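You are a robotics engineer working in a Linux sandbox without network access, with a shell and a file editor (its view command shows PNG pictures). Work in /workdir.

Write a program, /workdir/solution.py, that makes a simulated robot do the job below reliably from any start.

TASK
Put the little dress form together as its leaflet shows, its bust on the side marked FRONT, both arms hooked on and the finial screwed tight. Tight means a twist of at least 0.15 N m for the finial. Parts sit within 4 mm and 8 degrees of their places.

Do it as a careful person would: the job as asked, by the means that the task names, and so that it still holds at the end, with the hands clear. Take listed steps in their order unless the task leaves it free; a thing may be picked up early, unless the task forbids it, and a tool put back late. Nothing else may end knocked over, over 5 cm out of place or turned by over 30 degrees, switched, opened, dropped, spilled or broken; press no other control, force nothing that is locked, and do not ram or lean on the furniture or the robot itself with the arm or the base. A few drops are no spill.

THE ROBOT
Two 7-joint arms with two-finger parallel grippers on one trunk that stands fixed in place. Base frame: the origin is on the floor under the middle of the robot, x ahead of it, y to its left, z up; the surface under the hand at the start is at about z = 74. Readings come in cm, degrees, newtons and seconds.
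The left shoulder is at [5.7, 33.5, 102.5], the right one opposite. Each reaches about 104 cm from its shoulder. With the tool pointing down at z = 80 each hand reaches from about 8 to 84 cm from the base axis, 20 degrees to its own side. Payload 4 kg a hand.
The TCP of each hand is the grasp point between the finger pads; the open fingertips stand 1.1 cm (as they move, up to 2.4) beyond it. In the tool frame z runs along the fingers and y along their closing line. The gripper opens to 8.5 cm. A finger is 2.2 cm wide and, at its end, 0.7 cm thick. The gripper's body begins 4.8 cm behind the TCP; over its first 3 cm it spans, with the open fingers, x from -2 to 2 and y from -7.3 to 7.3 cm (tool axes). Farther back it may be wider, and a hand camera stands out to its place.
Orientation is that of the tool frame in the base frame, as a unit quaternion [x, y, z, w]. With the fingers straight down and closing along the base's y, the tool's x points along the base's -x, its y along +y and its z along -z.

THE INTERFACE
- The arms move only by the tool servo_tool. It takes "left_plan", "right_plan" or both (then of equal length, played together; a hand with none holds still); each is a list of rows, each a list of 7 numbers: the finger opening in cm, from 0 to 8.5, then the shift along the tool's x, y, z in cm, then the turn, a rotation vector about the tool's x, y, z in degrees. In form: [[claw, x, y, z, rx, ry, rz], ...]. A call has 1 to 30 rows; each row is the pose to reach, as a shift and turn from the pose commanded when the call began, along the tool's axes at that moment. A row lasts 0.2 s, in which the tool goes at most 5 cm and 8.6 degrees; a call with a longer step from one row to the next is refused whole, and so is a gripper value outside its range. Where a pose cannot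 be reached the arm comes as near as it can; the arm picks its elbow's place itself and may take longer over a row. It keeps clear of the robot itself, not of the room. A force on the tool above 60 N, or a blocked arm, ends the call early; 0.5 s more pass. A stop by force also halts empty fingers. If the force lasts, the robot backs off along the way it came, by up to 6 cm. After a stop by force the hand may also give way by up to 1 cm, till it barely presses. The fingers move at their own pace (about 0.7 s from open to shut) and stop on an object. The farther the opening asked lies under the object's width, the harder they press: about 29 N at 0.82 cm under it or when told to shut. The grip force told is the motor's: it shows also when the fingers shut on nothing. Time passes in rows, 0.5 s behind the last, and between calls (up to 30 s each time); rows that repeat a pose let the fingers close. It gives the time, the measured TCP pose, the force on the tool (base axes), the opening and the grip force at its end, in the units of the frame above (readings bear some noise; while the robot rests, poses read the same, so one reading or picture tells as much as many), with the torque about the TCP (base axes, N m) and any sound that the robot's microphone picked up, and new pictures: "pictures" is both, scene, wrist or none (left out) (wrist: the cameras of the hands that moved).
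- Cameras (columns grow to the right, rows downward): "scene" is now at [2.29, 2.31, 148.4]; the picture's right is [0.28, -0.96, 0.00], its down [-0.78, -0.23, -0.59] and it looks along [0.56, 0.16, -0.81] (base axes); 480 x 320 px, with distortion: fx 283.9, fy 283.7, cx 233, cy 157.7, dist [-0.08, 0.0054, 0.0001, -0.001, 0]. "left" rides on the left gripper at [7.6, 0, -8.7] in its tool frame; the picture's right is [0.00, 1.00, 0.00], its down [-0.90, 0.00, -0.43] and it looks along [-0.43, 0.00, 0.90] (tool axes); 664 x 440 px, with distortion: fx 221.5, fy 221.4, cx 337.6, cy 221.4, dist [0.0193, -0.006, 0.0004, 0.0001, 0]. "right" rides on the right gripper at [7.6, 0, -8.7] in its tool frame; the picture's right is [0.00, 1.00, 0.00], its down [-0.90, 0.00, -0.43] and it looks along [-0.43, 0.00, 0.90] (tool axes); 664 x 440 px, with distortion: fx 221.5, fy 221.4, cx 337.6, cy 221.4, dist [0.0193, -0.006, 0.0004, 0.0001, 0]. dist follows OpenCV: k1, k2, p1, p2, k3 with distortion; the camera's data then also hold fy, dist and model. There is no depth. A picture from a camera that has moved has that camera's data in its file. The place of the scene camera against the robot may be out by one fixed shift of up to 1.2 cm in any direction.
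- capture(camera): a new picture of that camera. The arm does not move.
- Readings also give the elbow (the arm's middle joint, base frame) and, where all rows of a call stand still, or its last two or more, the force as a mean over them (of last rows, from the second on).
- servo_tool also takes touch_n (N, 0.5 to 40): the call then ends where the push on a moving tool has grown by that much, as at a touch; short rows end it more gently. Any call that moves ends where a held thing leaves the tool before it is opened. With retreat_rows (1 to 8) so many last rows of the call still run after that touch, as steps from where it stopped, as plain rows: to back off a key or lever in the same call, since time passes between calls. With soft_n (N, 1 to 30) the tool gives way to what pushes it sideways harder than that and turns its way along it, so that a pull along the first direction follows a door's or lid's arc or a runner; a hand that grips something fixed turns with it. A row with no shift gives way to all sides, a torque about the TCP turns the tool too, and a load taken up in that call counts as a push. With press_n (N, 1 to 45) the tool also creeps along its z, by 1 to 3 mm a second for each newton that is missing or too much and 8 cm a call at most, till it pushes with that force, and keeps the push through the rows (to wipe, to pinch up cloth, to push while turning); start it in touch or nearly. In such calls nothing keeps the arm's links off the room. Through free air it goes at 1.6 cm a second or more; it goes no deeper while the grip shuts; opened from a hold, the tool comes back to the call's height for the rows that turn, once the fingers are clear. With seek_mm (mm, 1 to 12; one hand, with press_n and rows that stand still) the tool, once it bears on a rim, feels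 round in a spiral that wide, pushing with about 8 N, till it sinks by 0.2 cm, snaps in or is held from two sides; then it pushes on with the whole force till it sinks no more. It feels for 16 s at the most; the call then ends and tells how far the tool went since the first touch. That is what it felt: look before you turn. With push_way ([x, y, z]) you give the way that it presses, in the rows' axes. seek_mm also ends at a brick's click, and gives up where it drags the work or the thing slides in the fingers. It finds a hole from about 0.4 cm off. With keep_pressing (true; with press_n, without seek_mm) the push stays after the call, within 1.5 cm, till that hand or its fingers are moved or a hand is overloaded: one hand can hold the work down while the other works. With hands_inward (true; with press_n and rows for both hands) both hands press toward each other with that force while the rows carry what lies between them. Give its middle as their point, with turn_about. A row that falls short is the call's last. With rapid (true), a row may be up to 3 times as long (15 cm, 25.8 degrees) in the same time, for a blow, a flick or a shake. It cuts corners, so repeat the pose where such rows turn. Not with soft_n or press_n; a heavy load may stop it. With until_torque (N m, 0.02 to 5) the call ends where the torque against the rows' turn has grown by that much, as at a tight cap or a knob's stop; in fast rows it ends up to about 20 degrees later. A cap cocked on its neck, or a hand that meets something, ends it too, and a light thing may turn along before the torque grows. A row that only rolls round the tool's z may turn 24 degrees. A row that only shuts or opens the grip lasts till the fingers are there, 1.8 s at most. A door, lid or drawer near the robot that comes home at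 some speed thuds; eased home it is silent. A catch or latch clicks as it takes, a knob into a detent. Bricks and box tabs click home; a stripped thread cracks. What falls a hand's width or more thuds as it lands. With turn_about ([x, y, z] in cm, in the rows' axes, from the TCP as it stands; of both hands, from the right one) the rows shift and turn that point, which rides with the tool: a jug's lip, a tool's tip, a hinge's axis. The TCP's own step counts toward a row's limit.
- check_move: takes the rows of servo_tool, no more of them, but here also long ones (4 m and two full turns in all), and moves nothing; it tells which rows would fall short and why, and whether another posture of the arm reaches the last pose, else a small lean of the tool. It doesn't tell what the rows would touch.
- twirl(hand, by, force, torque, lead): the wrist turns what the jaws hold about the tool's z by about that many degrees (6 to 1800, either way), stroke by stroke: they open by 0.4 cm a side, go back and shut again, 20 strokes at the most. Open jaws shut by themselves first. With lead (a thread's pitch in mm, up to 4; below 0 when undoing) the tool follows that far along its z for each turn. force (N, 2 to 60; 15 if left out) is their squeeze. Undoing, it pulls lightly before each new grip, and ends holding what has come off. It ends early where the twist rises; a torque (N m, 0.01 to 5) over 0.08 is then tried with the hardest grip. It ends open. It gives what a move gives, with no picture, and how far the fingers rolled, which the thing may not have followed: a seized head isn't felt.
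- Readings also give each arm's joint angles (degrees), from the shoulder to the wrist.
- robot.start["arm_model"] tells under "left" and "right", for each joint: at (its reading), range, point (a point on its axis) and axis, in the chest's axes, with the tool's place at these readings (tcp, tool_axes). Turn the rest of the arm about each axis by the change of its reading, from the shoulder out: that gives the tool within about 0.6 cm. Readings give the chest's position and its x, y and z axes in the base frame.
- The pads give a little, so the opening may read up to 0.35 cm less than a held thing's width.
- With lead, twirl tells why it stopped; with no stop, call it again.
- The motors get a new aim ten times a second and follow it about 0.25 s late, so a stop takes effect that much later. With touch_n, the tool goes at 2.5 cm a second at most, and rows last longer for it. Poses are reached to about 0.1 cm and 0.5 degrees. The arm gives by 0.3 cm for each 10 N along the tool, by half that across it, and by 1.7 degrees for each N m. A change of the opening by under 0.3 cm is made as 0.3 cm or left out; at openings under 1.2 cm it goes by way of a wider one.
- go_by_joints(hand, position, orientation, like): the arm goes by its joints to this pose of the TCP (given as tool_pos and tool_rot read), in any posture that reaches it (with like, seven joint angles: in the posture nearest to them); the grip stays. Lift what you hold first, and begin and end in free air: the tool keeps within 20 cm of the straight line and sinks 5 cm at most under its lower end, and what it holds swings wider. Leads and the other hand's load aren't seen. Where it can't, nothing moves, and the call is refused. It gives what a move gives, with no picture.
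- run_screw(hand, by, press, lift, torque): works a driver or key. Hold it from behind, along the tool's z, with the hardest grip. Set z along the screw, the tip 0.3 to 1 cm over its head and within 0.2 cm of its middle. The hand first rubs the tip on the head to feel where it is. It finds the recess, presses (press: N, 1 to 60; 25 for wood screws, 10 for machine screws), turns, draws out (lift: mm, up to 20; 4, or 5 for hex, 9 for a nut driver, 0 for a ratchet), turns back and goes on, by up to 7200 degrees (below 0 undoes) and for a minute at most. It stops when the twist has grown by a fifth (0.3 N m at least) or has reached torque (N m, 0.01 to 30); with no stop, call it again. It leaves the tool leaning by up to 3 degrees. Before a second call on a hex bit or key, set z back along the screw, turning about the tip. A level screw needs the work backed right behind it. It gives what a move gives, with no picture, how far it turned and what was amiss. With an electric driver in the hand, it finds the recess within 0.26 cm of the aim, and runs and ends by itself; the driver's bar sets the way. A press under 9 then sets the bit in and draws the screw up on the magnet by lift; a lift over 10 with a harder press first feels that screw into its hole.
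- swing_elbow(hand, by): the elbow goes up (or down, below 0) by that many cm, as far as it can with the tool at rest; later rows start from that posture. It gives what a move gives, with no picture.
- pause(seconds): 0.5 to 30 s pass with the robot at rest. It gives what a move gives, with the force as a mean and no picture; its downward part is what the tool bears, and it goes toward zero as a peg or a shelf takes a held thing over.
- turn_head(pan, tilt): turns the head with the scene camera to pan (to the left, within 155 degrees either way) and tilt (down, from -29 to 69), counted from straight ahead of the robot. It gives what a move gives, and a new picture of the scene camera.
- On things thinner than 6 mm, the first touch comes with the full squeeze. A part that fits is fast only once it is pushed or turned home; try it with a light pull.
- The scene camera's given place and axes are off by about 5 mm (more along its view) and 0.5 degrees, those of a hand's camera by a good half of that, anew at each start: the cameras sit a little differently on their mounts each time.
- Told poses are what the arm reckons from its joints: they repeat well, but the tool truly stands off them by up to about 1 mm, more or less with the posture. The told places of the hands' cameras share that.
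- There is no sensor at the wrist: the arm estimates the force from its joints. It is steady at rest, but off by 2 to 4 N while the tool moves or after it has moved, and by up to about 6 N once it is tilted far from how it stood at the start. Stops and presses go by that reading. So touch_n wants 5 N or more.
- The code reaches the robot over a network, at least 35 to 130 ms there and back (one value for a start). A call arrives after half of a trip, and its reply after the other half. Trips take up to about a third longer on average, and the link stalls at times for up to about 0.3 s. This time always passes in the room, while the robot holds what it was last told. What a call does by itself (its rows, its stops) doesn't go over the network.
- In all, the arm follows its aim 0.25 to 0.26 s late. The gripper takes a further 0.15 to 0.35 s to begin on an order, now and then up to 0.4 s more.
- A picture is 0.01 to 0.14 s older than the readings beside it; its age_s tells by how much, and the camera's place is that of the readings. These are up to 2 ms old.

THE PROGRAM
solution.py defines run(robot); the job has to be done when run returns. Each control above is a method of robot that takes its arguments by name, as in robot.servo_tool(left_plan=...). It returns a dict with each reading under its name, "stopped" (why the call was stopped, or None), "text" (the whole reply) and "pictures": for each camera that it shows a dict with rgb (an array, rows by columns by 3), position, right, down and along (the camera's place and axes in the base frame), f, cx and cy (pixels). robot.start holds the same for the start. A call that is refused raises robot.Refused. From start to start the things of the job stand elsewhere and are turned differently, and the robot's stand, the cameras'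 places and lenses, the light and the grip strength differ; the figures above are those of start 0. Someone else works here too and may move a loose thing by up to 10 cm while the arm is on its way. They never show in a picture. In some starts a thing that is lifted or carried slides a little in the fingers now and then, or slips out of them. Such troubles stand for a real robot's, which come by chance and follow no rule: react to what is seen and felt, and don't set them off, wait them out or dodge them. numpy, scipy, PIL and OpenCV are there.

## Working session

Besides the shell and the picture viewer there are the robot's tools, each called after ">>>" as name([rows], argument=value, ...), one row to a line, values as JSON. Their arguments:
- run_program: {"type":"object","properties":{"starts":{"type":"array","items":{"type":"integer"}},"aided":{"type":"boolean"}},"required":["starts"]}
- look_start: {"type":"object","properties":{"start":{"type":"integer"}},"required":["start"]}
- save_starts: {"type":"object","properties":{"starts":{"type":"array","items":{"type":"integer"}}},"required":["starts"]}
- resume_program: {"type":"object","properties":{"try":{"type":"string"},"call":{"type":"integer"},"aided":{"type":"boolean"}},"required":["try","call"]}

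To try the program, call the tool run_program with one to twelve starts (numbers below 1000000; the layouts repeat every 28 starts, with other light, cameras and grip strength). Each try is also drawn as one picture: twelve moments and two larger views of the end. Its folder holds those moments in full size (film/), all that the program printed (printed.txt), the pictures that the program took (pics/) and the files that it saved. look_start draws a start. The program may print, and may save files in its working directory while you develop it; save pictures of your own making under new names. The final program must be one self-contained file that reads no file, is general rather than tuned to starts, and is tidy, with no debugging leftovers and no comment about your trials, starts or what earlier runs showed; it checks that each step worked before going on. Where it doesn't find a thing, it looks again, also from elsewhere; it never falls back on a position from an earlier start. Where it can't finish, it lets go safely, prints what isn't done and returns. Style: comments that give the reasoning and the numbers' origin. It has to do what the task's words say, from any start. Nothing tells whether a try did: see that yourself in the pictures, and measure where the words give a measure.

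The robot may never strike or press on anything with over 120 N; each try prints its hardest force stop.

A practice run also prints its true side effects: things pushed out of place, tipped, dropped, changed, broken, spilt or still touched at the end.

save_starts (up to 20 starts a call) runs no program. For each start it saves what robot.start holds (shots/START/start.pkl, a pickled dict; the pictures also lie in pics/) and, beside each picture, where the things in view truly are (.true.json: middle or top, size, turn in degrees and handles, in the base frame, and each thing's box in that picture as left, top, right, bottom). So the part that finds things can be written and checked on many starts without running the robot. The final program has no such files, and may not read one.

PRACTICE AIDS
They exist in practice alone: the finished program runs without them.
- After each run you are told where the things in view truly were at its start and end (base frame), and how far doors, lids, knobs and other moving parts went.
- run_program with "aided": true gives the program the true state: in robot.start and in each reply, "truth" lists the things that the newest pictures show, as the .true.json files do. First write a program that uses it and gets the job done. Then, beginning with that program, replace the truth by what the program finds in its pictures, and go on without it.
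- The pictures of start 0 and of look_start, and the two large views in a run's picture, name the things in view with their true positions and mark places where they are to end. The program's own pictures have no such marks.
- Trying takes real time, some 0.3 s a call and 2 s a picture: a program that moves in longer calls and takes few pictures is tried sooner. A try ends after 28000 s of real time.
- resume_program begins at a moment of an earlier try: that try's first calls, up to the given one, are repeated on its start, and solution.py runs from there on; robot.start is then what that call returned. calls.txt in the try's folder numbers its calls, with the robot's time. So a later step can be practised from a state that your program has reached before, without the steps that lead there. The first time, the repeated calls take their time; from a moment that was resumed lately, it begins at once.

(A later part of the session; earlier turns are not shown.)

```bash
cd /workdir && cat src/00_head.py src/10_solid.py src/12_hand.py src/14_kit.py
```

```text
import contextlib
import functools
import itertools
from collections import namedtuple

import cv2
import numpy as np
from scipy import ndimage
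from scipy.spatial import ConvexHull, cKDTree
from scipy.spatial.distance import cdist
from scipy.spatial.transform import Rotation

HANDS = ("left", "right")
OTHER = {"left": "right", "right": "left"}
SIDE = {"left": 1.0, "right": -1.0}
UP = np.array([0.0, 0.0, 1.0])


class Trouble(Exception):
    """A step did not work out; the text says what was seen or felt."""


# ---------------------------------------------------------------- poses
# A pose is a 4 x 4 matrix. Lengths are in cm and angles in degrees throughout.

def unit(v):
    return np.asarray(v, float) / np.linalg.norm(v)


def shift(x=0.0, y=0.0, z=0.0):
    pose = np.eye(4)
    pose[:3, 3] = x, y, z
    return pose


def turn(x=0.0, y=0.0, z=0.0):
    """The pose that turns by this rotation vector."""
    pose = np.eye(4)
    pose[:3, :3] = Rotation.from_rotvec([x, y, z], degrees=True).as_matrix()
    return pose


def inv(pose):
    out = np.eye(4)
    out[:3, :3] = pose[:3, :3].T
    out[:3, 3] = -pose[:3, :3].T @ pose[:3, 3]
    return out


def put(pose, points):
    """Points of a pose's own frame, given in its parent's frame."""
    return np.asarray(points, float) @ pose[:3, :3].T + pose[:3, 3]


def placed(pose, point):
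    """The same axes at another place."""
    out = pose.copy()
    out[:3, 3] = point
    return out


def six(pose):
    """Shift and rotation vector of a pose."""
    return np.r_[pose[:3, 3], Rotation.from_matrix(pose[:3, :3]).as_rotvec(degrees=True)]


def from_six(v):
    return shift(*v[:3]) @ turn(*v[3:])


def clean(pose):
    """A pose rid of rounding errors, which would grow each time that it is fitted anew."""
    return from_six(six(pose))


def gap(a, b):
    """Distance and angle between two poses."""
    d = six(inv(a) @ b)
    return np.linalg.norm(d[:3]), np.linalg.norm(d[3:])


def angle(u, v):
    return np.degrees(np.arccos(np.clip(unit(u) @ unit(v), -1, 1)))


def heading(v):
    return np.degrees(np.arctan2(v[1], v[0]))


def lean(head, tilt, flip=False):
    """Tool axes: fingers `tilt` off straight down, pointing towards `head`, closing level.

    The hand's camera is on the underside, or with `flip` on the upper side.
    """
    return turn(z=head) @ turn(y=180.0 - tilt) @ turn(z=180.0 * flip)


# ---------------------------------------------------------------- shapes

FABRIC, WOOD, BRASS, STEEL, DARK, RUBBER, CLOTH = range(7)


class Solid:
    """A thing made of convex pieces, each given as (material, corner points)."""

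    def __init__(self, pieces):
        self.pieces = [(material, np.asarray(points, float)) for material, points in pieces]
        self.materials, self.corners = zip(*self.pieces)
        self.planes = [np.unique(ConvexHull(c).equations.round(5), axis=0) for c in self.corners]
        self.centres = np.array([(c.max(0) + c.min(0)) / 2 for c in self.corners])
        self.radii = np.array([np.linalg.norm(c - m, axis=1).max()
                               for c, m in zip(self.corners, self.centres)])
        self.points = np.vstack(self.corners)
        self.middle = (self.points.max(0) + self.points.min(0)) / 2
        self.radius = np.linalg.norm(self.points - self.middle, axis=1).max()

    def distance(self, points, far=5.0, material=None):
        """A lower bound of each point's distance from it (below 0: inside), `far` at the most."""
        out = np.full(len(points), far)
        rows = np.flatnonzero(cdist([self.middle], points)[0] < self.radius + far)
        points = points[rows]
        near = cdist(self.centres, points) < self.radii[:, None] + far
        for k in np.flatnonzero(near.any(1)):
            if material in (None, self.materials[k]):
                d = (self.planes[k][:, :3] @ points[near[k]].T + self.planes[k][:, 3:]).max(0)
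                out[rows[near[k]]] = np.minimum(out[rows[near[k]]], d)
        return out

    def hit(self, origin, rays):
        """How far along each unit ray it is first met (inf: never), and in which material."""
        depth = np.full(len(rays), np.inf)
        material = np.full(len(rays), -1)
        to = self.centres - origin
        near = (to ** 2).sum(1) - (rays @ to.T) ** 2 < self.radii ** 2
        for k in np.flatnonzero(near.any(0)):
            rows = np.flatnonzero(near[:, k])
            normals, offsets = self.planes[k][:, :3], self.planes[k][:, 3]
            slope = rays[rows] @ normals.T
            t = -(normals @ origin + offsets) / np.where(np.abs(slope) < 1e-9, 1e-9, slope)
            enter = np.where(slope <= -1e-9, t, -np.inf).max(1)
            leave = np.where(slope > -1e-9, t, np.inf).min(1)
            first = (enter < leave) & (enter > 0) & (enter < depth[rows])
            depth[rows[first]] = enter[first]
            material[rows[first]] = self.materials[k]
        return depth, material

    def skin(self):
        """Points all over its surface: 0.4 cm apart on a part, 0.8 cm on anything larger."""
        pitch, points = 0.4 if self.radius < 12.5 else 0.8, []
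        for corners in self.corners:
            for a, b, c in corners[ConvexHull(corners).simplices]:
                n = int(max(map(np.linalg.norm, (a - b, b - c, c - a))) / pitch) + 1
                i, j = np.triu_indices(n + 1)
                points.append(a + np.outer(i / n, b - a) + np.outer(1 - j / n, c - a))
        points = np.vstack(points)
        return points[np.unique(np.round(points / pitch), axis=0, return_index=True)[1]]


def skins(things):
    """Points all over these (solid, pose) pairs."""
    return np.vstack([np.zeros((0, 3))] + [put(pose, solid.skin) for solid, pose in things])


def around(points, others, margin):
    """Those points that lie within a margin of the box round some others."""
    low, high = others.min(0) - margin, others.max(0) + margin
    for axis in (2, 1, 0):
        points = points[(points[:, axis] > low[axis]) & (points[:, axis] < high[axis])]
    return points


def box(x, y, z):
    """Corners of a box, from the two ends along each axis."""
    return np.array(list(itertools.product(x, y, z)), float)


def ring(z, rx, ry=None, power=2.0, count=32):
    """A level circle or superellipse."""
    t = np.arange(count) * 2 * np.pi / count
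    x, y = (np.sign(w) * np.abs(w) ** (2 / power) for w in (np.cos(t), np.sin(t)))
    return np.c_[rx * x, (rx if ry is None else ry) * y, np.full(count, z)]


def square(z, half):
    return box((-half, half), (-half, half), (z,))


def stack(material, rings, breaks=()):
    """Pieces through a row of rings, cut at `breaks`, where the outline bends inwards."""
    cuts = [0, *breaks, len(rings) - 1]
    return [(material, np.vstack(rings[a:b + 1])) for a, b in zip(cuts, cuts[1:])]


def turned(material, profile, breaks=(), count=32):
    """A body of revolution, from its (height, radius) pairs."""
    return stack(material, [ring(z, r, count=count) for z, r in profile], breaks)


def hole(outline):
    """The dark mouth of a hole, as a film on the face that it is in."""
    return [(DARK, np.vstack([outline - 0.004 * UP, outline + 0.004 * UP]))]


# ---------------------------------------------------------------- the hand

PAD = 1.1       # half a finger's width
OPEN = 8.5


def fingertip(opening):
    """How far the tips stand beyond the TCP: they swing on 5.7 cm links, from 1.1 (open) to 2.4."""
    return 2.42 - 5.5 * (1 - np.sqrt(1 - ((opening / 2 - 0.48) / 5.715) ** 2))


def pads(opening):
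    tip, half = fingertip(opening), opening / 2
    return [(RUBBER, np.vstack([box((-PAD, PAD), (s * half, s * (half + 0.7)), (tip - 3.75, tip - 0.3)),
                                box((-0.95, 0.95), (s * half, s * (half + 0.5)), (tip,))])) for s in (-1, 1)]


@functools.lru_cache(maxsize=None)
def hand_shape(opening, with_pads=True, with_camera=True):
    """The hand in its tool frame, as measured in side views taken by the other hand."""
    tip, half = fingertip(opening), opening / 2
    pieces = [box((-2, 2), (-2, 2), (-4.8,)), box((-2, 2), (-4.1, 4.1), (-8, -10))]
    pieces = [np.vstack(pieces), box((-5.2, -3), (-1.8, 1.8), (-11.8, -8.2)),
              np.vstack([ring(-9.9, 3.8, count=12), ring(-22, 3.9, count=12)])]
    if with_camera:
        pieces += [np.vstack([box((6.3, 9.5), (-1.5, 1.5), (-9.2, -10.6)), box((7, 8.6), (-1.5, 1.5), (-8.2, -11.4)),
                              box((3.5,), (-0.6, 0.6), (-12.3,))]), box((3.5, 7.6), (-4.7, 4.7), (-16.5, -12.8))]
    for s in (-1, 1):
        backing = box((-0.95, 0.95), (s * (half + 0.6), s * (half + 1.25)), (tip - 3.75, tip - 0.6))
        joint = box((-1.75, 1.75), (s * (half + 0.15), s * (half + 1.5)), (tip - 5.0, tip - 3.8))
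        corner = box((-1.5, 1.5), (s * (half + 3.0),), (tip - 5.5, tip - 4.3))
        knuckle = box((-1.95, 1.95), (s * 0.7, s * 2.0), (-7.9,))
        elbow = box((-1.5, 1.5), (s * 3.5, s * 6.7), (-6.3 - 0.2 * opening, -7.0 - 0.25 * opening))
        pieces += [backing, np.vstack([joint, corner]), np.vstack([joint * (1.1, 1, 1), knuckle]),
                   np.vstack([corner, corner - (0, s * 1.2, 0), elbow])]
    return Solid([(RUBBER, p) for p in pieces] + (pads(opening) if with_pads else []))


def hand_at(opening, **kinds):
    return hand_shape(round(float(np.clip(opening, 0, OPEN + 0.1)), 1), **kinds)


# ---------------------------------------------------------------- the kit
# Sizes come from fitting these shapes to close-up pictures of the parts. Each part's frame stands
# as in the finished form: z up, x towards FRONT, the origin in the middle of its underside.

FOOT_TOP = 2.6
TENON, COLLAR, SHAFT, POLE_TOP = 1.85, 6.23, 21.4, 23.2     # heights on the pole
HIP_TOP, WAIST_TOP, BUST_TOP, CAP_TOP = 4.6, 2.6, 8.0, 1.0
SOCKET_Y, SOCKET_TOP = 3.88, 5.65                            # on the bust
PEG, LIMB_Y = 1.36, 1.51    # an arm's origin is the root of its peg; the limb hangs at +y
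THREAD, PITCH = 0.61, 0.1   # the finial meets its thread this far over the cap, and sinks so much a turn


def section(rows, breaks=(), power=2.5):
    """A padded section from its (height, half depth, half width) rows, with the pole's hole."""
    rings = [ring(z, rx, ry, power if ry > 2 else 2.0) for z, rx, ry in rows]
    return stack(FABRIC, rings, breaks) + hole(square(rows[-1][0], 0.58))


def bust_pieces():
    pieces = section([(0, 2.22, 3.13), (1.35, 2.5, 3.4), (2.65, 2.57, 3.48), (4.15, 2.31, 3.4), (5.45, 1.79, 3.25),
                      (6.25, 1.49, 2.79), (6.95, 1.35, 1.58), (7.25, 1.3, 1.38), (BUST_TOP, 1.3, 1.33)], [6])
    for s in (-1, 1):
        aside = np.array([0, s * SOCKET_Y, 0])
        pieces += [(BRASS, box((-0.54, 0.54), (-0.54, 0.54), (4.05, SOCKET_TOP)) + aside)]
        pieces += hole(square(SOCKET_TOP, 0.4) + aside)
        breast = [ring(0, 1.45 * r, r, count=12)[:, ::-1] + (x, s * 1.35, 2.7)
                  for x, r in ((1.8, 1.45), (2.75, 0.75), (3.08, 0.25))]
        pieces += stack(FABRIC, breast)
    return pieces


def arm_pieces():
    limb = [(-9.42, 0.3), (-9.17, 0.58), (-7, 0.66), (-5, 0.76), (-3.8, 0.77), (-1.5, 0.89), (0.18, 0.87), (0.88, 0.3)]
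    shoulder = np.vstack([box((-0.75, 0.75), (-0.46, 1.57), (0, 0.72)), box((-0.75, 0.75), (0.51,), (0.9,))])
    return (stack(FABRIC, [ring(z, r, count=20) + (0, LIMB_Y, 0) for z, r in limb], [4]) + [(FABRIC, shoulder)]
            + stack(BRASS, [square(-PEG, 0.18), square(0.18 - PEG, 0.29), square(0, 0.29)]))


SHAPES = {
    "foot": Solid(turned(WOOD, [(0, 5.66), (0.2, 5.72), (0.96, 5.78), (1.33, 5.4)], count=48)
                  + turned(WOOD, [(1.33, 2.3), (1.6, 1.9), (FOOT_TOP, 1.85)], [1]) + hole(square(FOOT_TOP, 0.64))
                  + [(BRASS, box((3.08, 4.7), (-2, 2), (1.33, 1.36)))]),       # the FRONT plate
    "pole": Solid(stack(STEEL, [square(0, 0.35), square(0.15, 0.49), square(TENON, 0.49)])
                  + turned(WOOD, [(TENON, 1.2), (2.25, 1.2), (2.63, 0.79), (3.67, 1.11), (5.01, 0.79),
                                  (5.62, 1.74), (COLLAR, 1.74)], [2, 4], 24)
                  + stack(STEEL, [square(COLLAR, 0.49), square(SHAFT - 0.2, 0.49), square(SHAFT, 0.3)])
                  + turned(STEEL, [(SHAFT, 0.24), (POLE_TOP - 0.2, 0.24), (POLE_TOP, 0.1)], count=12)),
    "hip": Solid(section([(0, 2.55, 3.89), (1, 2.64, 4.06), (2, 2.63, 4.08), (3.3, 2.49, 3.76),
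                          (HIP_TOP, 2.18, 3.17)])),
    "waist": Solid(section([(0, 2.18, 3.13), (1.3, 2.01, 2.87), (WAIST_TOP, 2.18, 3.13)], [1], 2.42)),
    "bust": Solid(bust_pieces()),
    "arm": Solid(arm_pieces()),
    "cap": Solid(turned(WOOD, [(0, 1.41), (CAP_TOP, 1.41)]) + hole(ring(CAP_TOP, 0.35, count=16))),
    "finial": Solid(turned(BRASS, [(0, 0.88), (0.3, 0.88), (0.6, 0.68), (1.22, 1.23), (1.93, 1.23), (2.3, 1.08),
                                   (2.9, 0.27)], [2])),
}

# The turn about its own z after which a part looks the same (0: any turn).
SYMMETRY = {"foot": 360, "pole": 90, "hip": 180, "waist": 180, "bust": 360, "arm": 360, "cap": 0, "finial": 0}
FRONTED = ("foot", "bust")      # these two nearly do after half a turn, but must not be mistaken

# The leaflet's order. For each kind: the part that takes it, and its place on that part.
ORDER = ("pole", "hip", "waist", "bust", "arm 1", "arm 2", "cap", "finial")
HEIGHTS = np.cumsum([COLLAR, HIP_TOP, WAIST_TOP, BUST_TOP, CAP_TOP])
SEATS = {kind: ("pole", shift(z=z)) for kind, z in zip(("hip", "waist", "bust", "cap", "finial"), HEIGHTS)}
SEATS.update(pole=("foot", shift(z=FOOT_TOP - TENON)), arm=("bust", shift(0, SOCKET_Y, SOCKET_TOP)))


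def way_in(kind):
    """How far a part goes down from first meeting its host to its seat."""
    return {"pole": TENON, "arm": PEG}.get(kind) or POLE_TOP - SEATS[kind][1][2, 3]


# The ways in which a part rests on the table, each as the direction in its frame that points down.
STANDING = (0, 0, -1)
RESTS = {kind: [STANDING] for kind in SHAPES}
RESTS.update(pole=[(1, 0, 0.085)], arm=[(1, -0.115, -0.034), (-1, -0.115, -0.034)])
# After a fall it may also lie on another face of its hull. The pole can even balance on an edge of its shaft.
FALLEN = {"hip": [(1, 0, 0.11), (0, 1, 0.05), (0, 0, 1)], "waist": [(1, 0, 0)], "pole": [(1, 1, 0.1)],
          "bust": [(-1, 0, 0.17), (1, 0, 0.36), (1, 0, -0.37)], "arm": [(0, -1, -0.15)],
          "finial": [(1, 0, -0.17), (1, 0, 0.4), (1, 0, 1.07)]}
FLATTEST = 0.45     # the cosine of 63 degrees: a flatter hand would bring the wrist down onto the table


@functools.lru_cache(maxsize=None)
def rests(kind, fallen=False):
    """A part's usual or fallen rests, with those that only differ from them by its symmetry."""
    downs, spins = FALLEN.get(kind, ()) if fallen else RESTS[kind], range(0, 360, SYMMETRY[kind] or 180)
    return np.unique([put(turn(z=spin), down).round(6) + 0.0 for down in downs for spin in spins], axis=0)


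def resting(kind, down):
    """The pose of a part that rests that way up on the plane z = 0, its middle over the origin."""
    pose = np.eye(4)
    pose[:3, :3] = Rotation.align_vectors([-UP], [unit(down)])[0].as_matrix()
    x, y, _ = put(pose, SHAPES[kind].middle)
    return shift(-x, -y, -put(pose, SHAPES[kind].points)[:, 2].min()) @ pose


# A grasp: the tool's pose in the part's frame, the part's width there, how much it is disliked,
# and whether the part can be put in its place with it.
Grasp = namedtuple("Grasp", "tool width cost final")


def grasps(frame, width, behind, heads, styles):
    """Grasps from the +z side of `frame`, whose z axis runs through the places that are gripped.

    The pads' lowest corners come to its plane z = 0, `behind` short of that axis. Each style is
    (tilt, flip, cost, final). Grasps with which the hand would run into the part are left to the
    collision check.
    """
    return [Grasp(frame @ turn(z=head) @ shift(x=-(behind if tilt else PAD)) @ lean(0, tilt, flip)
                  @ shift(x=PAD if flip else -PAD, z=-fingertip(width)), width, cost, final)
            for head in heads for tilt, flip, cost, final in styles]


def carrying(tilts, extra=0.0):
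    """Styles that only serve to move a part: the more upright the hand, the better."""
    return [(tilt, flip, tilt / 30 + extra, False) for tilt in tilts for flip in ((False, True) if tilt else (False,))]


def pinches(frame, width, cost, tilts=range(40, 141, 20), final=False):
    """Grasps across the y axis of `frame` from all round it, the fingertips 6 mm past that axis.

    They serve to stand a fallen part up, or to get at one in a tight spot.
    """
    return [Grasp(frame @ lean(head, tilt, flip) @ shift(z=0.6 - fingertip(width)), width, cost, final)
            for head in (0, 180) for tilt in tilts for flip in (False, True)]


def can_rest(kind, grasp):
    """Whether a part that is held like this can be put down the right way up."""
    return any(unit(down) @ grasp.tool[:3, 2] > FLATTEST for down in rests(kind))


ALL_ROUND = range(0, 360, 15)
# The pole must pass the box on the hand's back, which takes a tilt of 40 degrees or more, with
# the camera on the other side.
SLIDING = [(44, False, 0, True), (52, False, 1, True)]
GRASPS = {
    # A hand that leans sideways by 22 degrees reaches farther, and takes the pole's shaft however it is rolled.
    "pole": [grasp for roll in (0, 90, 180, 270) for z, extra in ((11.5, 0), (13.5, 0.6), (9.5, 0.6), (15.5, 2))
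             for frame in [turn(z=roll) @ shift(0.95, 0, z) @ turn(y=-90)]
             for grasp in grasps(frame, 1.0, 0.6, [0, 180], carrying((0, 20, 40), extra)) + grasps(
                 frame, 1.0, 0.3, [180], [(tilt, True, cost + extra, True) for tilt, cost in ((45, 0), (35, 0.4), (22, 1.2))])]
            + [grasp for roll in (0, 90, 180, 270) for bank in (-22, 22) for z in (8.5, 11.5)
               for grasp in pinches(turn(z=roll + bank) @ shift(z=z), 1.2, 5, [90])],
    "hip": grasps(shift(z=0.35), 5.3, 0.2, [90, -90], SLIDING) + grasps(shift(z=0.7), 5.3, 0.5, [90, -90], carrying((0, 20, 35)))
           + pinches(shift(z=3.6), 7.9, 4, range(0, 121, 20))       # lengthwise, only its narrower top fits the jaws
           + pinches(shift(z=HIP_TOP / 2) @ turn(x=90), HIP_TOP, 2, range(50, 131, 20))
           + [grasp for y in (-1.2, 1.2) for grasp in pinches(shift(0, y, 1.8) @ turn(z=90), 5.3, 4, (50, 130, 145))],
    "waist": grasps(shift(z=0.3), 4.4, -0.2, [90, -90], SLIDING) + grasps(shift(z=0.3), 4.4, 0.2, [90, -90], carrying((0, 20, 35)))
             + grasps(shift(z=0.3), 6.25, 0.2, [0, 180], carrying((0, 20, 35), 1.5)) + pinches(shift(z=1.4), 6.25, 3),
    "bust": grasps(shift(z=7.15), 2.65, 0.5, ALL_ROUND,
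                   [(0, False, 0.3, True), (15, False, 0, True), (15, True, 0.3, True), (28, False, 0.3, True),
                    (28, True, 0.6, True), (40, False, 1.2, True)])
            + pinches(shift(z=8.35), 2.65, 3, (60, 80), final=True) + pinches(shift(z=8.35), 2.65, 4, (100,))
            + pinches(shift(z=1.7), 6.85, 2, range(80, 141, 20)),
    # An arm is lifted by its limb, and hooked on by its shoulder.
    "arm": [grasp for s in (1, -1) for z, width, extra in ((-5, 1.55, 0), (-3, 1.65, 3), (-7, 1.35, 3))
            for grasp in grasps(turn(y=-90 * s) @ shift(s * z, LIMB_Y, -0.55), width, 0.5, [0, 180], carrying((0, 20, 40), extra))]
           + grasps(shift(0, LIMB_Y, -1.9), 1.8, 0.4, [-90], [(50, True, 0, True), (35, True, 0.2, True), (50, False, 0.5, True)])
           + pinches(shift(0, LIMB_Y, -5) @ turn(z=90), 1.55, 3, (60, 80, 100, 120)),
    "cap": grasps(shift(z=0.15), 2.8, 0.5, ALL_ROUND,
                  [(0, False, 0.2, True), (15, False, 0, True), (15, True, 0.2, True), (28, False, 0.5, True),
                   (28, True, 0.7, True)]),
    # With the camera on top the last joint is in mid-range, which leaves it room for the strokes.
    "finial": grasps(shift(z=0.75), 2.45, 0.9, ALL_ROUND, [(15, True, 0, True), (24, True, 0.6, True)] + carrying((0, 20, 40)))
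              + pinches(shift(z=1.6), 2.45, 1.5, range(35, 116, 20)),
}


class Thing:
    """A part of the kit, and what is known of it."""

    def __init__(self, name, kind):
        self.name, self.kind, self.solid = name, kind, SHAPES[kind]
        self.pose = None                # in the base frame, when last seen; None while it is lost or held
        self.fitted = kind == "foot"    # it is part of the form

    @property
    def middle(self):
        return put(self.pose, self.solid.middle)
```

```bash
cd /workdir && cat src/30_chain.py src/40_rig.py
```

```text
# ---------------------------------------------------------------- the arms' joints

class Chain:
    """The kinematics of one arm, from robot.start["arm_model"]."""

    def __init__(self, start, hand):
        model, axes, chest = start["arm_model"][hand], np.array(start["chest axes"]), start["chest position"]
        self.side, self.zero = SIDE[hand], np.array(model["at"])
        self.low, self.high = np.array(model["range"]).T
        self.points = np.array(model["point"]) @ axes + chest
        self.axes = np.array([unit(a) for a in np.array(model["axis"]) @ axes])
        self.tool = shift(*(np.array(model["tcp"]) @ axes + chest))
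        self.tool[:3, :3] = Rotation.from_matrix((np.array(model["tool_axes"]) @ axes).T).as_matrix()
        self.cross = np.array([np.cross(np.eye(3), a) for a in self.axes])
        self.wrist = put(inv(self.tool), self.points[5])

    def forward(self, joints):
        """For rows of joint angles: the tool's poses, and the joints' points and axes."""
        angles = np.radians(np.atleast_2d(joints) - self.zero)[..., None, None]
        turns = np.eye(3) + np.sin(angles) * self.cross + (1 - np.cos(angles)) * (self.cross @ self.cross)
        pose, points, axes = np.tile(np.eye(4), (len(turns), 1, 1)), [], []
        for k in range(7):
            points.append(pose[:, :3, :3] @ self.points[k] + pose[:, :3, 3])
            axes.append(pose[:, :3, :3] @ self.axes[k])
            pose[:, :3, :3] = pose[:, :3, :3] @ turns[:, k]
            pose[:, :3, 3] = points[k] - pose[:, :3, :3] @ self.points[k]
        return pose @ self.tool, np.stack(points, 1), np.stack(axes, 1)

    def solve(self, goal, seeds, rounds):
        """Joint angles that reach a pose with the least motion from each seed, as the arm does."""
        joints = np.array(seeds, float, ndmin=2)
        for _ in range(rounds):
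            poses, points, axes = self.forward(joints)
            turning = Rotation.from_matrix(goal[:3, :3] @ poses[:, :3, :3].transpose(0, 2, 1)).as_rotvec()
            error = np.c_[goal[:3, 3] - poses[:, :3, 3], 30 * turning]      # a radian weighs as 30 cm
            if np.abs(error).max() < 0.01:
                break
            slopes = np.concatenate([np.cross(axes, poses[:, None, :3, 3] - points), 30 * axes], 2)
            step = np.degrees(slopes @ np.linalg.solve(slopes.transpose(0, 2, 1) @ slopes + 2 * np.eye(6),
                                                       error[..., None]))[..., 0]
            joints += step * np.minimum(1, 35 / (np.abs(step).max(1, keepdims=True) + 1e-9))
            joints[:, 1::2] = joints[:, 1::2].clip(self.low[1::2], self.high[1::2])
        return joints, np.linalg.norm(error, axis=1) < 0.08

    def strain(self, goal):
        """A quick guess of how awkward a pose is, from the wrist's place; inf if out of reach.

        Upper arm and forearm span 73.5 cm. A hand that points back at its own shoulder is awkward.
        """
        line = put(goal, self.wrist) - self.points[1]
        span = np.linalg.norm(line)
        if not 30 < span < 72.6:
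            return np.inf
        return ((max(0, span - 66) / 5) ** 2 + (max(0, 42 - span) / 8) ** 2
                + (max(0, angle(line, goal[:3, 2]) - 100) / 20) ** 2)

    def postures(self, goal):
        """Postures that reach a pose with the elbow up and the wrist bent the usual way, best first."""
        line = put(goal, self.wrist) - self.points[1]
        seeds = np.array([[-self.side * heading(line) + 0.7 * swing, 40, swing, 75, roll, 65, 0]
                          for swing in (-50, -20, 15) for roll in (-70, 0, 70)])
        tools = self.forward(seeds)[0]
        seeds[:, 6] = [np.degrees(np.arctan2(t[:3, 1] @ goal[:3, 0] - t[:3, 0] @ goal[:3, 1],
                                             t[:3, 0] @ goal[:3, 0] + t[:3, 1] @ goal[:3, 1])) for t in tools]
        seeds[:, 6] *= np.sign(self.axes[6] @ self.tool[:3, 2])
        joints, reached = self.solve(goal, seeds, 25)
        joints[:, ::2] = (joints[:, ::2] + 180) % 360 - 180
        joints = joints[reached & (joints[:, 5] > 12) & (np.abs(joints[:, 4]) < 150) & self.within(joints)]
        room = np.minimum(joints - self.low, self.high - joints)
        cost = (((np.maximum(0, 35 - room) / 15) ** 2).sum(1) + ((joints[:, 2] + 20) / 45) ** 2
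                + (joints[:, 4] / 120) ** 2 + (np.maximum(0, 35 - joints[:, 5]) / 15) ** 2)
        return joints[np.argsort(cost)]

    def within(self, joints):
        return (np.minimum(joints - self.low, self.high - joints) > (4, 4, 4, 7, 4, 2, 5)).all(-1)

    def follow(self, joints, poses):
        """The postures along a row of poses, or None if a joint runs out on the way."""
        path = []
        for pose in poses:
            (joints,), (reached,) = self.solve(pose, joints, 8)
            if not (reached and self.within(joints)):
                return None
            path.append(joints)


def between(start, goal, step=4.0, twist=8.0):
    """Poses along the straight way to a goal, at most `step` cm and `twist` degrees apart."""
    change = six(inv(start) @ goal)
    count = max(1, int(np.ceil(max(np.linalg.norm(change[:3]) / step, np.linalg.norm(change[3:]) / twist))))
    return [start @ from_six(change * k / count) for k in range(1, count + 1)]


# ---------------------------------------------------------------- moving and looking

class Slipped(Trouble):
    """The part is no longer between the fingers."""


class Blocked(Trouble):
    """No way is found for an arm, from where the arms now stand."""


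class Refusal(Trouble):
    """The robot has refused a call, and has not moved."""


class Hand:
    """One arm with its gripper and camera."""

    def __init__(self, start, name):
        self.name, self.chain = name, Chain(start, name)
        self.mount = np.zeros(6)        # the camera's true pose in its told frame
        self.aim = None                 # the pose last commanded
        self.opening = OPEN             # the opening last commanded
        self.load = None                # the Thing in its fingers,
        self.held = None                # that thing's pose in the tool frame,
        self.width = None               # its width there,
        self.final = False              # and whether the grasp is meant for fitting it
        self.update(start)
        self.aim = self.tool
        self.camera = inv(self.tool) @ View(start["pictures"][name], self.mount).told

    def update(self, reply):
        self.tool = shift(*reply[self.name + "_tool_pos"])
        self.tool[:3, :3] = Rotation.from_quat(reply[self.name + "_tool_rot"]).as_matrix()
        self.joints = np.array(reply[self.name + "_joint angles"], float)
        self.gap = float(reply[self.name + "_grip_width"])
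        self.force = np.array(reply[self.name + "_wrist_force"], float)
        self.torque = np.array(reply[self.name + "_wrist_torque"], float)

    def carried(self):
        return [(self.load.solid, self.tool @ self.held)] if self.load else []

    def solids(self):
        return [(hand_at(self.gap), self.tool)] + self.carried()


# The links between the joints' points (and the tool's back end), with their radii and a margin.
LINKS = ((1, 3, 6.0), (3, 5, 5.5), (5, 6, 4.8))
PARKS = [(38, 33, 105), (48, 36, 122), (28, 50, 108), (56, 38, 110)]    # where the left hand waits; mirrored for the right
TRUNK = np.array([(0, 0, z) for z in range(80, 156, 5)], float)     # the mast with the head on it


class Rig:
    """The robot, and what it knows of the table."""

    def __init__(self, robot):
        self.robot = robot
        self.hands = {name: Hand(robot.start, name) for name in HANDS}
        self.things = {name: Thing(name, name.split()[0]) for name in
                       ("foot", "bust", "hip", "waist", "pole", "arm 1", "arm 2", "finial", "cap")}
        self.room = None
        self.dead_ends = []     # (hand, pose) to which no way was found; they are not planned again

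    def other(self, hand):
        return self.hands[OTHER[hand.name]]

    def call(self, control, **arguments):
        try:
            reply = getattr(self.robot, control)(**arguments)
        except self.robot.Refused as refusal:
            raise Refusal(str(refusal)) from None
        if control != "capture":        # a picture comes without readings
            for hand in self.hands.values():
                hand.update(reply)
        return reply

    def known(self, *but):
        """(solid, pose) of the parts that are neither lost nor held."""
        return [(t.solid, t.pose) for t in self.things.values() if t.pose is not None and t not in but]

    # ------------------------------------------------------------ looking

    def view_of(self, hand, picture):
        view = View(picture, hand.mount, hand.tool, hand.gap)
        # The camera's told place strays from the tool's by a millimetre; it is the tool that is steered.
        view.told[:3, 3] += hand.tool[:3, 3] - (view.told @ inv(hand.camera))[:3, 3]
        view.hides = [(hand_at(h.gap, with_camera=h is not hand), h.tool) for h in self.hands.values()]
        return view

    def look(self, hand):
        return self.view_of(hand, self.call("capture", camera=hand.name)["pictures"][hand.name])

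    # ------------------------------------------------------------ keeping clear

    def obstacles(self, *but, beside=None):
        """Points on everything to keep clear of; with `beside`, on that hand's fellow too."""
        solids = self.known(*but) + (self.other(beside).solids() if beside else [])
        return np.vstack([self.room.clutter, skins(solids)])

    def hand_clearance(self, poses, opening, points):
        """The least distance of the hand in these poses from the points and walls, and from the table."""
        shape, least, lowest = hand_at(opening), 5.0, np.inf
        points = around(points, np.vstack([put(pose, shape.points) for pose in poses]), 3.0)
        for pose in poses:
            least = min(least, shape.distance(put(inv(pose), points), 3.0).min(initial=5.0))
            table, walls = self.room.distance(put(pose, shape.points))
            least, lowest = min(least, walls.min()), min(lowest, table.min())
        return least, lowest

    def load_clearance(self, solid, poses, points):
        least, points = 5.0, around(points, np.vstack([put(pose, solid.points) for pose in poses]), 3.0)
        for pose in poses:
            least = min(least, solid.distance(put(inv(pose), points), 3.0).min(initial=5.0),
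                        self.room.distance(put(pose, solid.points))[1].min())
        return least

    def link_clearance(self, hand, path, points, fellow=None, alone=False):
        """The least distance of the arm's links from the points, the other arm and (unless `alone`) the room."""
        def balls(chain, joints):
            at = chain.forward(joints)[1]
            steps = np.linspace(0, 1, 8)[:, None]
            centres = np.concatenate([at[:, a, None] + steps * (at[:, b] - at[:, a])[:, None] for a, b, _ in LINKS], 1)
            return centres.reshape(-1, 3), np.tile(np.repeat([r for *_, r in LINKS], len(steps)), len(at))
        centres, radii = balls(hand.chain, path)
        least = 5.0 if alone else min((cdist(TRUNK, centres) - radii - 12).min(),
                                      (np.minimum(*self.room.distance(centres)) - radii).min())
        points = around(points, centres, radii.max() + 5)[::2]
        if len(points):
            least = min(least, (cKDTree(points, balanced_tree=False).query(centres, distance_upper_bound=12)[0] - radii).min())
        if fellow is not None:
            theirs, their_radii = balls(self.other(hand).chain, fellow)
            tools = hand.chain.forward(path)[0]
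            body = np.concatenate([put(tool, [(0, 0, -6), (0, 0, -14)]) for tool in tools])
            centres, radii = np.vstack([centres, body]), np.r_[radii, np.full(len(body), 8.0)]
            least = min(least, (cdist(centres, theirs) - radii[:, None] - their_radii).min())
        return least

    def clearance(self, hand, path, points):
        """The least room that the arm, hand and load have along a row of postures."""
        poses = hand.chain.forward(path)[0]
        least = min(self.link_clearance(hand, path, points, self.other(hand).joints),
                    *self.hand_clearance(poses, max(hand.gap, hand.opening), points))
        if hand.load:
            poses = poses @ hand.held
            least = min(least, self.load_clearance(hand.load.solid, poses, points),
                        min(put(pose, hand.load.solid.points)[:, 2].min() for pose in poses) - self.room.table)
        return least

    # ------------------------------------------------------------ short moves

    def servo(self, hand, poses, **options):
        """Leads the tool through these poses. Gives why it stopped early, or None."""
        poses = list(poses) + [poses[-1]] * 2       # two more rows let it settle
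        for first in range(0, len(poses), 30):
            part, base = poses[first:first + 30], hand.aim
            rows = [[float(hand.opening), *six(inv(base) @ pose).tolist()] for pose in part]
            stopped = self.call("servo_tool", pictures="none", **{hand.name + "_plan": rows}, **options)["stopped"]
            hand.aim = hand.tool if stopped else clean(part[-1])
            self.check_load(hand)
            if stopped:
                return stopped
        return None

    def move(self, hand, goal, step=3.0, **options):
        return self.servo(hand, between(hand.aim, goal, step), **options)

    def move_free(self, hand, goal, step=2.0):
        """A straight move on which nothing ought to be met."""
        stopped = self.move(hand, goal, step)
        distance, turned_by = gap(hand.tool, goal)
        if stopped or distance > 0.9 or turned_by > 3:
            hand.aim = hand.aim if stopped else hand.tool
            raise Trouble(f"the {hand.name} hand ended {distance:.1f} cm short of its goal ({stopped})")

    def true_aim(self, hand, goal):
        """What to command so that the readings, which trail the aim a little, come to `goal`."""
        return placed(hand.aim @ inv(hand.tool) @ goal, goal[:3, 3] + hand.aim[:3, 3] - hand.tool[:3, 3])

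    def grip(self, hand, opening):
        hand.opening = float(np.clip(opening, 0, OPEN))
        self.call("servo_tool", pictures="none", **{hand.name + "_plan": [[hand.opening] + [0.0] * 6] * 2})

    def check_load(self, hand):
        """The pads give by 0.35 cm at the most, so fingers that have shut further are empty."""
        if hand.load and hand.gap < hand.width - 0.55:
            lost, hand.load = hand.load, None
            raise Slipped(f"the {lost.name} has slipped out of the {hand.name} hand")

    # ------------------------------------------------------------ long moves

    def waypoints(self, hand, goal, scattered):
        """Both ends of a way, then the same raised or drawn back, then some scattered round those."""
        chain, nodes = hand.chain, [hand.joints, goal]
        for joints in nodes[:2]:
            tool = chain.forward(joints)[0][0]
            home = (44, chain.side * 18, tool[2, 3]) - tool[:3, 3]
            for back, rise in ((0, 6), (0, 14), (0.3, 8), (0.6, 8), (0.6, 18), (1, 12), (1, 24), (-0.3, 10)):
                path = chain.follow(joints, between(tool, shift(*(back * home + rise * UP)) @ tool, 6.0))
                if path is not None:
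                    nodes.append(path[-1])
        nodes += [np.r_[(a[:6] + b[:6]) / 2, c[6]] for a, b in zip(nodes[5:7], nodes[:-3:-1]) for c in (a, b)]
        random = np.random.default_rng(0)
        more = np.array([random.dirichlet([0.5, 0.5]) @ random.choice(nodes, 2) + random.normal(0, 12, 7)
                         for _ in range(scattered)]).reshape(-1, 7)
        return nodes + list(more[chain.within(more)])

    def route(self, hand, goal, scattered=0):
        """Postures to pass on the way to a posture: the shortest clear chain of straight lines in the joints."""
        nodes, points = self.waypoints(hand, goal, scattered), self.obstacles(beside=hand)
        rooms = [self.clearance(hand, node[None], points) for node in nodes]
        if rooms[1] < 0:
            return None
        tips = hand.chain.forward(nodes)[0][:, :3, 3]
        cost = {(a, b): 8 + np.linalg.norm(tips[a] - tips[b]) + 0.15 * np.abs(nodes[a] - nodes[b]).max()
                for a, b in itertools.permutations(range(len(nodes)), 2) if all(k < 2 or rooms[k] > 2 for k in (a, b))}
        checked = set()
        for _ in range(300):
            best = {0: (0.0, [0])}
            for _ in range(4):
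                for (a, b), length in cost.items():
                    if a in best and best[a][0] + length < best.get(b, (np.inf,))[0]:
                        best[b] = (best[a][0] + length, best[a][1] + [b])
            if 1 not in best:
                break
            order = best[1][1]
            for a, b in zip(order, order[1:]):
                if (a, b) not in checked:
                    # A way keeps 2 cm of room, or nearly as much as its ends have.
                    count = int(np.abs(nodes[a] - nodes[b]) @ (0.5, 0.5, 0.35, 0.35, 0.2, 0.2, 0.1) / 1.2) + 2
                    least = min(2.0, *(rooms[k] - 0.2 * abs(rooms[k]) - 0.1 for k in (a, b)))
                    if self.clearance(hand, np.linspace(nodes[a], nodes[b], count), points) < least:
                        del cost[a, b]
                        break
                    checked.add((a, b))
            else:
                return [nodes[k] for k in order[1:]]
        return None

    def travel(self, hand, joints, alone=False):
        """Takes the arm to a posture. Unless it is to go `alone`, the other arm makes way if it has to."""
        if np.abs(joints - hand.joints).max() < 0.5:
            return
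        stops = self.route(hand, joints)
        if stops is None and not alone and self.park(self.other(hand), np.linspace(hand.joints, joints, 12)):
            stops = self.route(hand, joints)
        stops = stops or self.route(hand, joints, 40)
        if stops is None:
            raise Blocked(f"the {hand.name} arm finds no clear way")
        for stop in stops:
            # Short legs hold the robot to the line that was checked.
            count = int((np.abs(stop - hand.joints) / (35, 35, 45, 45, 60, 45, 110)).max()) + 1
            for posture in np.linspace(hand.joints, stop, count + 1)[1:]:
                self.leg(hand, posture)

    def leg(self, hand, posture, halvings=2):
        """One move by the joints. If the robot refuses it, it is halved, and at last led by rows."""
        goal = hand.chain.forward(posture)[0][0]
        try:
            stopped = self.call("go_by_joints", hand=hand.name, position=goal[:3, 3].tolist(), like=posture.tolist(),
                                orientation=Rotation.from_matrix(goal[:3, :3]).as_quat().tolist())["stopped"]
        except Refusal:
            if halvings:
                self.leg(hand, (hand.joints + posture) / 2, halvings - 1)
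                self.leg(hand, posture, halvings - 1)
                return
            stopped = self.move(hand, goal, 0.5, touch_n=15)
        arrived = not stopped and gap(hand.tool, goal)[0] < 0.6
        hand.aim = goal if arrived else hand.tool
        self.check_load(hand)
        if not arrived:
            raise Trouble(f"the {hand.name} arm was stopped on its way ({stopped})")

    def posture_for(self, hand, poses, points, fellow=None):
        """A posture for the first pose from which the arm can go straight on through the others."""
        if any(tried is hand and np.less(gap(pose, poses[0]), (2.5, 12)).all() for tried, pose in self.dead_ends):
            return None
        line = [p for a, b in zip(poses, poses[1:]) for p in between(a, b)]
        for joints in hand.chain.postures(poses[0])[:5]:
            path = hand.chain.follow(joints, [poses[0]] + line)
            if path is not None and self.link_clearance(hand, path, points, fellow) > 1.5:
                return joints
        return None

    def go_to(self, hand, *poses, fellow=None):
        """Takes the tool to the first pose, in a posture that suits the others too.

        The other arm makes way, unless it holds something or has to stay in the posture `fellow`.
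        """
        joints, other = self.posture_for(hand, poses, self.obstacles(), fellow), self.other(hand)
        if joints is None:
            self.dead_ends.append((hand, poses[0]))
            raise Blocked(f"the {hand.name} arm has no posture for its next move")
        alone, ahead = fellow is not None or other.load is not None, hand.chain.follow(joints, [poses[0], *poses])
        ahead = joints[None] if ahead is None else ahead
        if not alone and self.room_beside(other, other.joints, ahead) < 2.9:
            self.park(other, ahead)
        try:
            self.travel(hand, joints, alone)
        except Blocked:
            self.dead_ends.append((hand, poses[0]))
            raise

    def room_beside(self, hand, joints, busy):
        """The room between an empty hand's arm in this posture, and the other arm in the postures `busy`."""
        other, points = self.other(hand), put(hand.chain.forward(joints)[0][0], hand_at(OPEN).skin)
        return min(self.link_clearance(other, busy, points, joints, alone=True),
                   self.hand_clearance(other.chain.forward(busy)[0], OPEN, points)[0])

    def park(self, hand, busy=None):
        """Draws a hand back, high over the table, and out of the way of the other arm's postures `busy`.

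        Tells if it had to move.
        """
        side, points, options = hand.chain.side, self.obstacles(), []
        for (x, y, z), head in itertools.product(PARKS, (90, 180, 270)):
            pose = placed(lean(side * head, 0), (x, side * y, z))
            joints = self.posture_for(hand, [pose], points)
            if joints is not None and self.hand_clearance([pose], OPEN, points)[0] > 2.5:
                room = 3.0 if busy is None else min(3.0, self.room_beside(hand, joints, busy))
                options.append((10 * (2.9 - room) + PARKS.index((x, y, z)) + abs(joints[6] - hand.joints[6]) / 200, joints))
            if head == 270 and any(cost < PARKS.index((x, y, z)) + 1 for cost, _ in options):
                break
        for _, joints in sorted(options, key=lambda option: option[0])[:3]:
            if np.linalg.norm(hand.chain.forward(joints)[0][0, :3, 3] - hand.tool[:3, 3]) < 3:
                return False
            with contextlib.suppress(Blocked):
                self.travel(hand, joints, alone=busy is not None)
                return True
        raise Blocked(f"the {hand.name} arm finds no way to a place to wait")

    def untangle(self):
        """Draws both arms back, first the one that can get out."""
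        left, right = self.hands.values()
        try:
            self.park(left, right.joints[None])
        except Blocked:
            self.park(right, left.joints[None])
        self.park(left)
        self.park(right)
```

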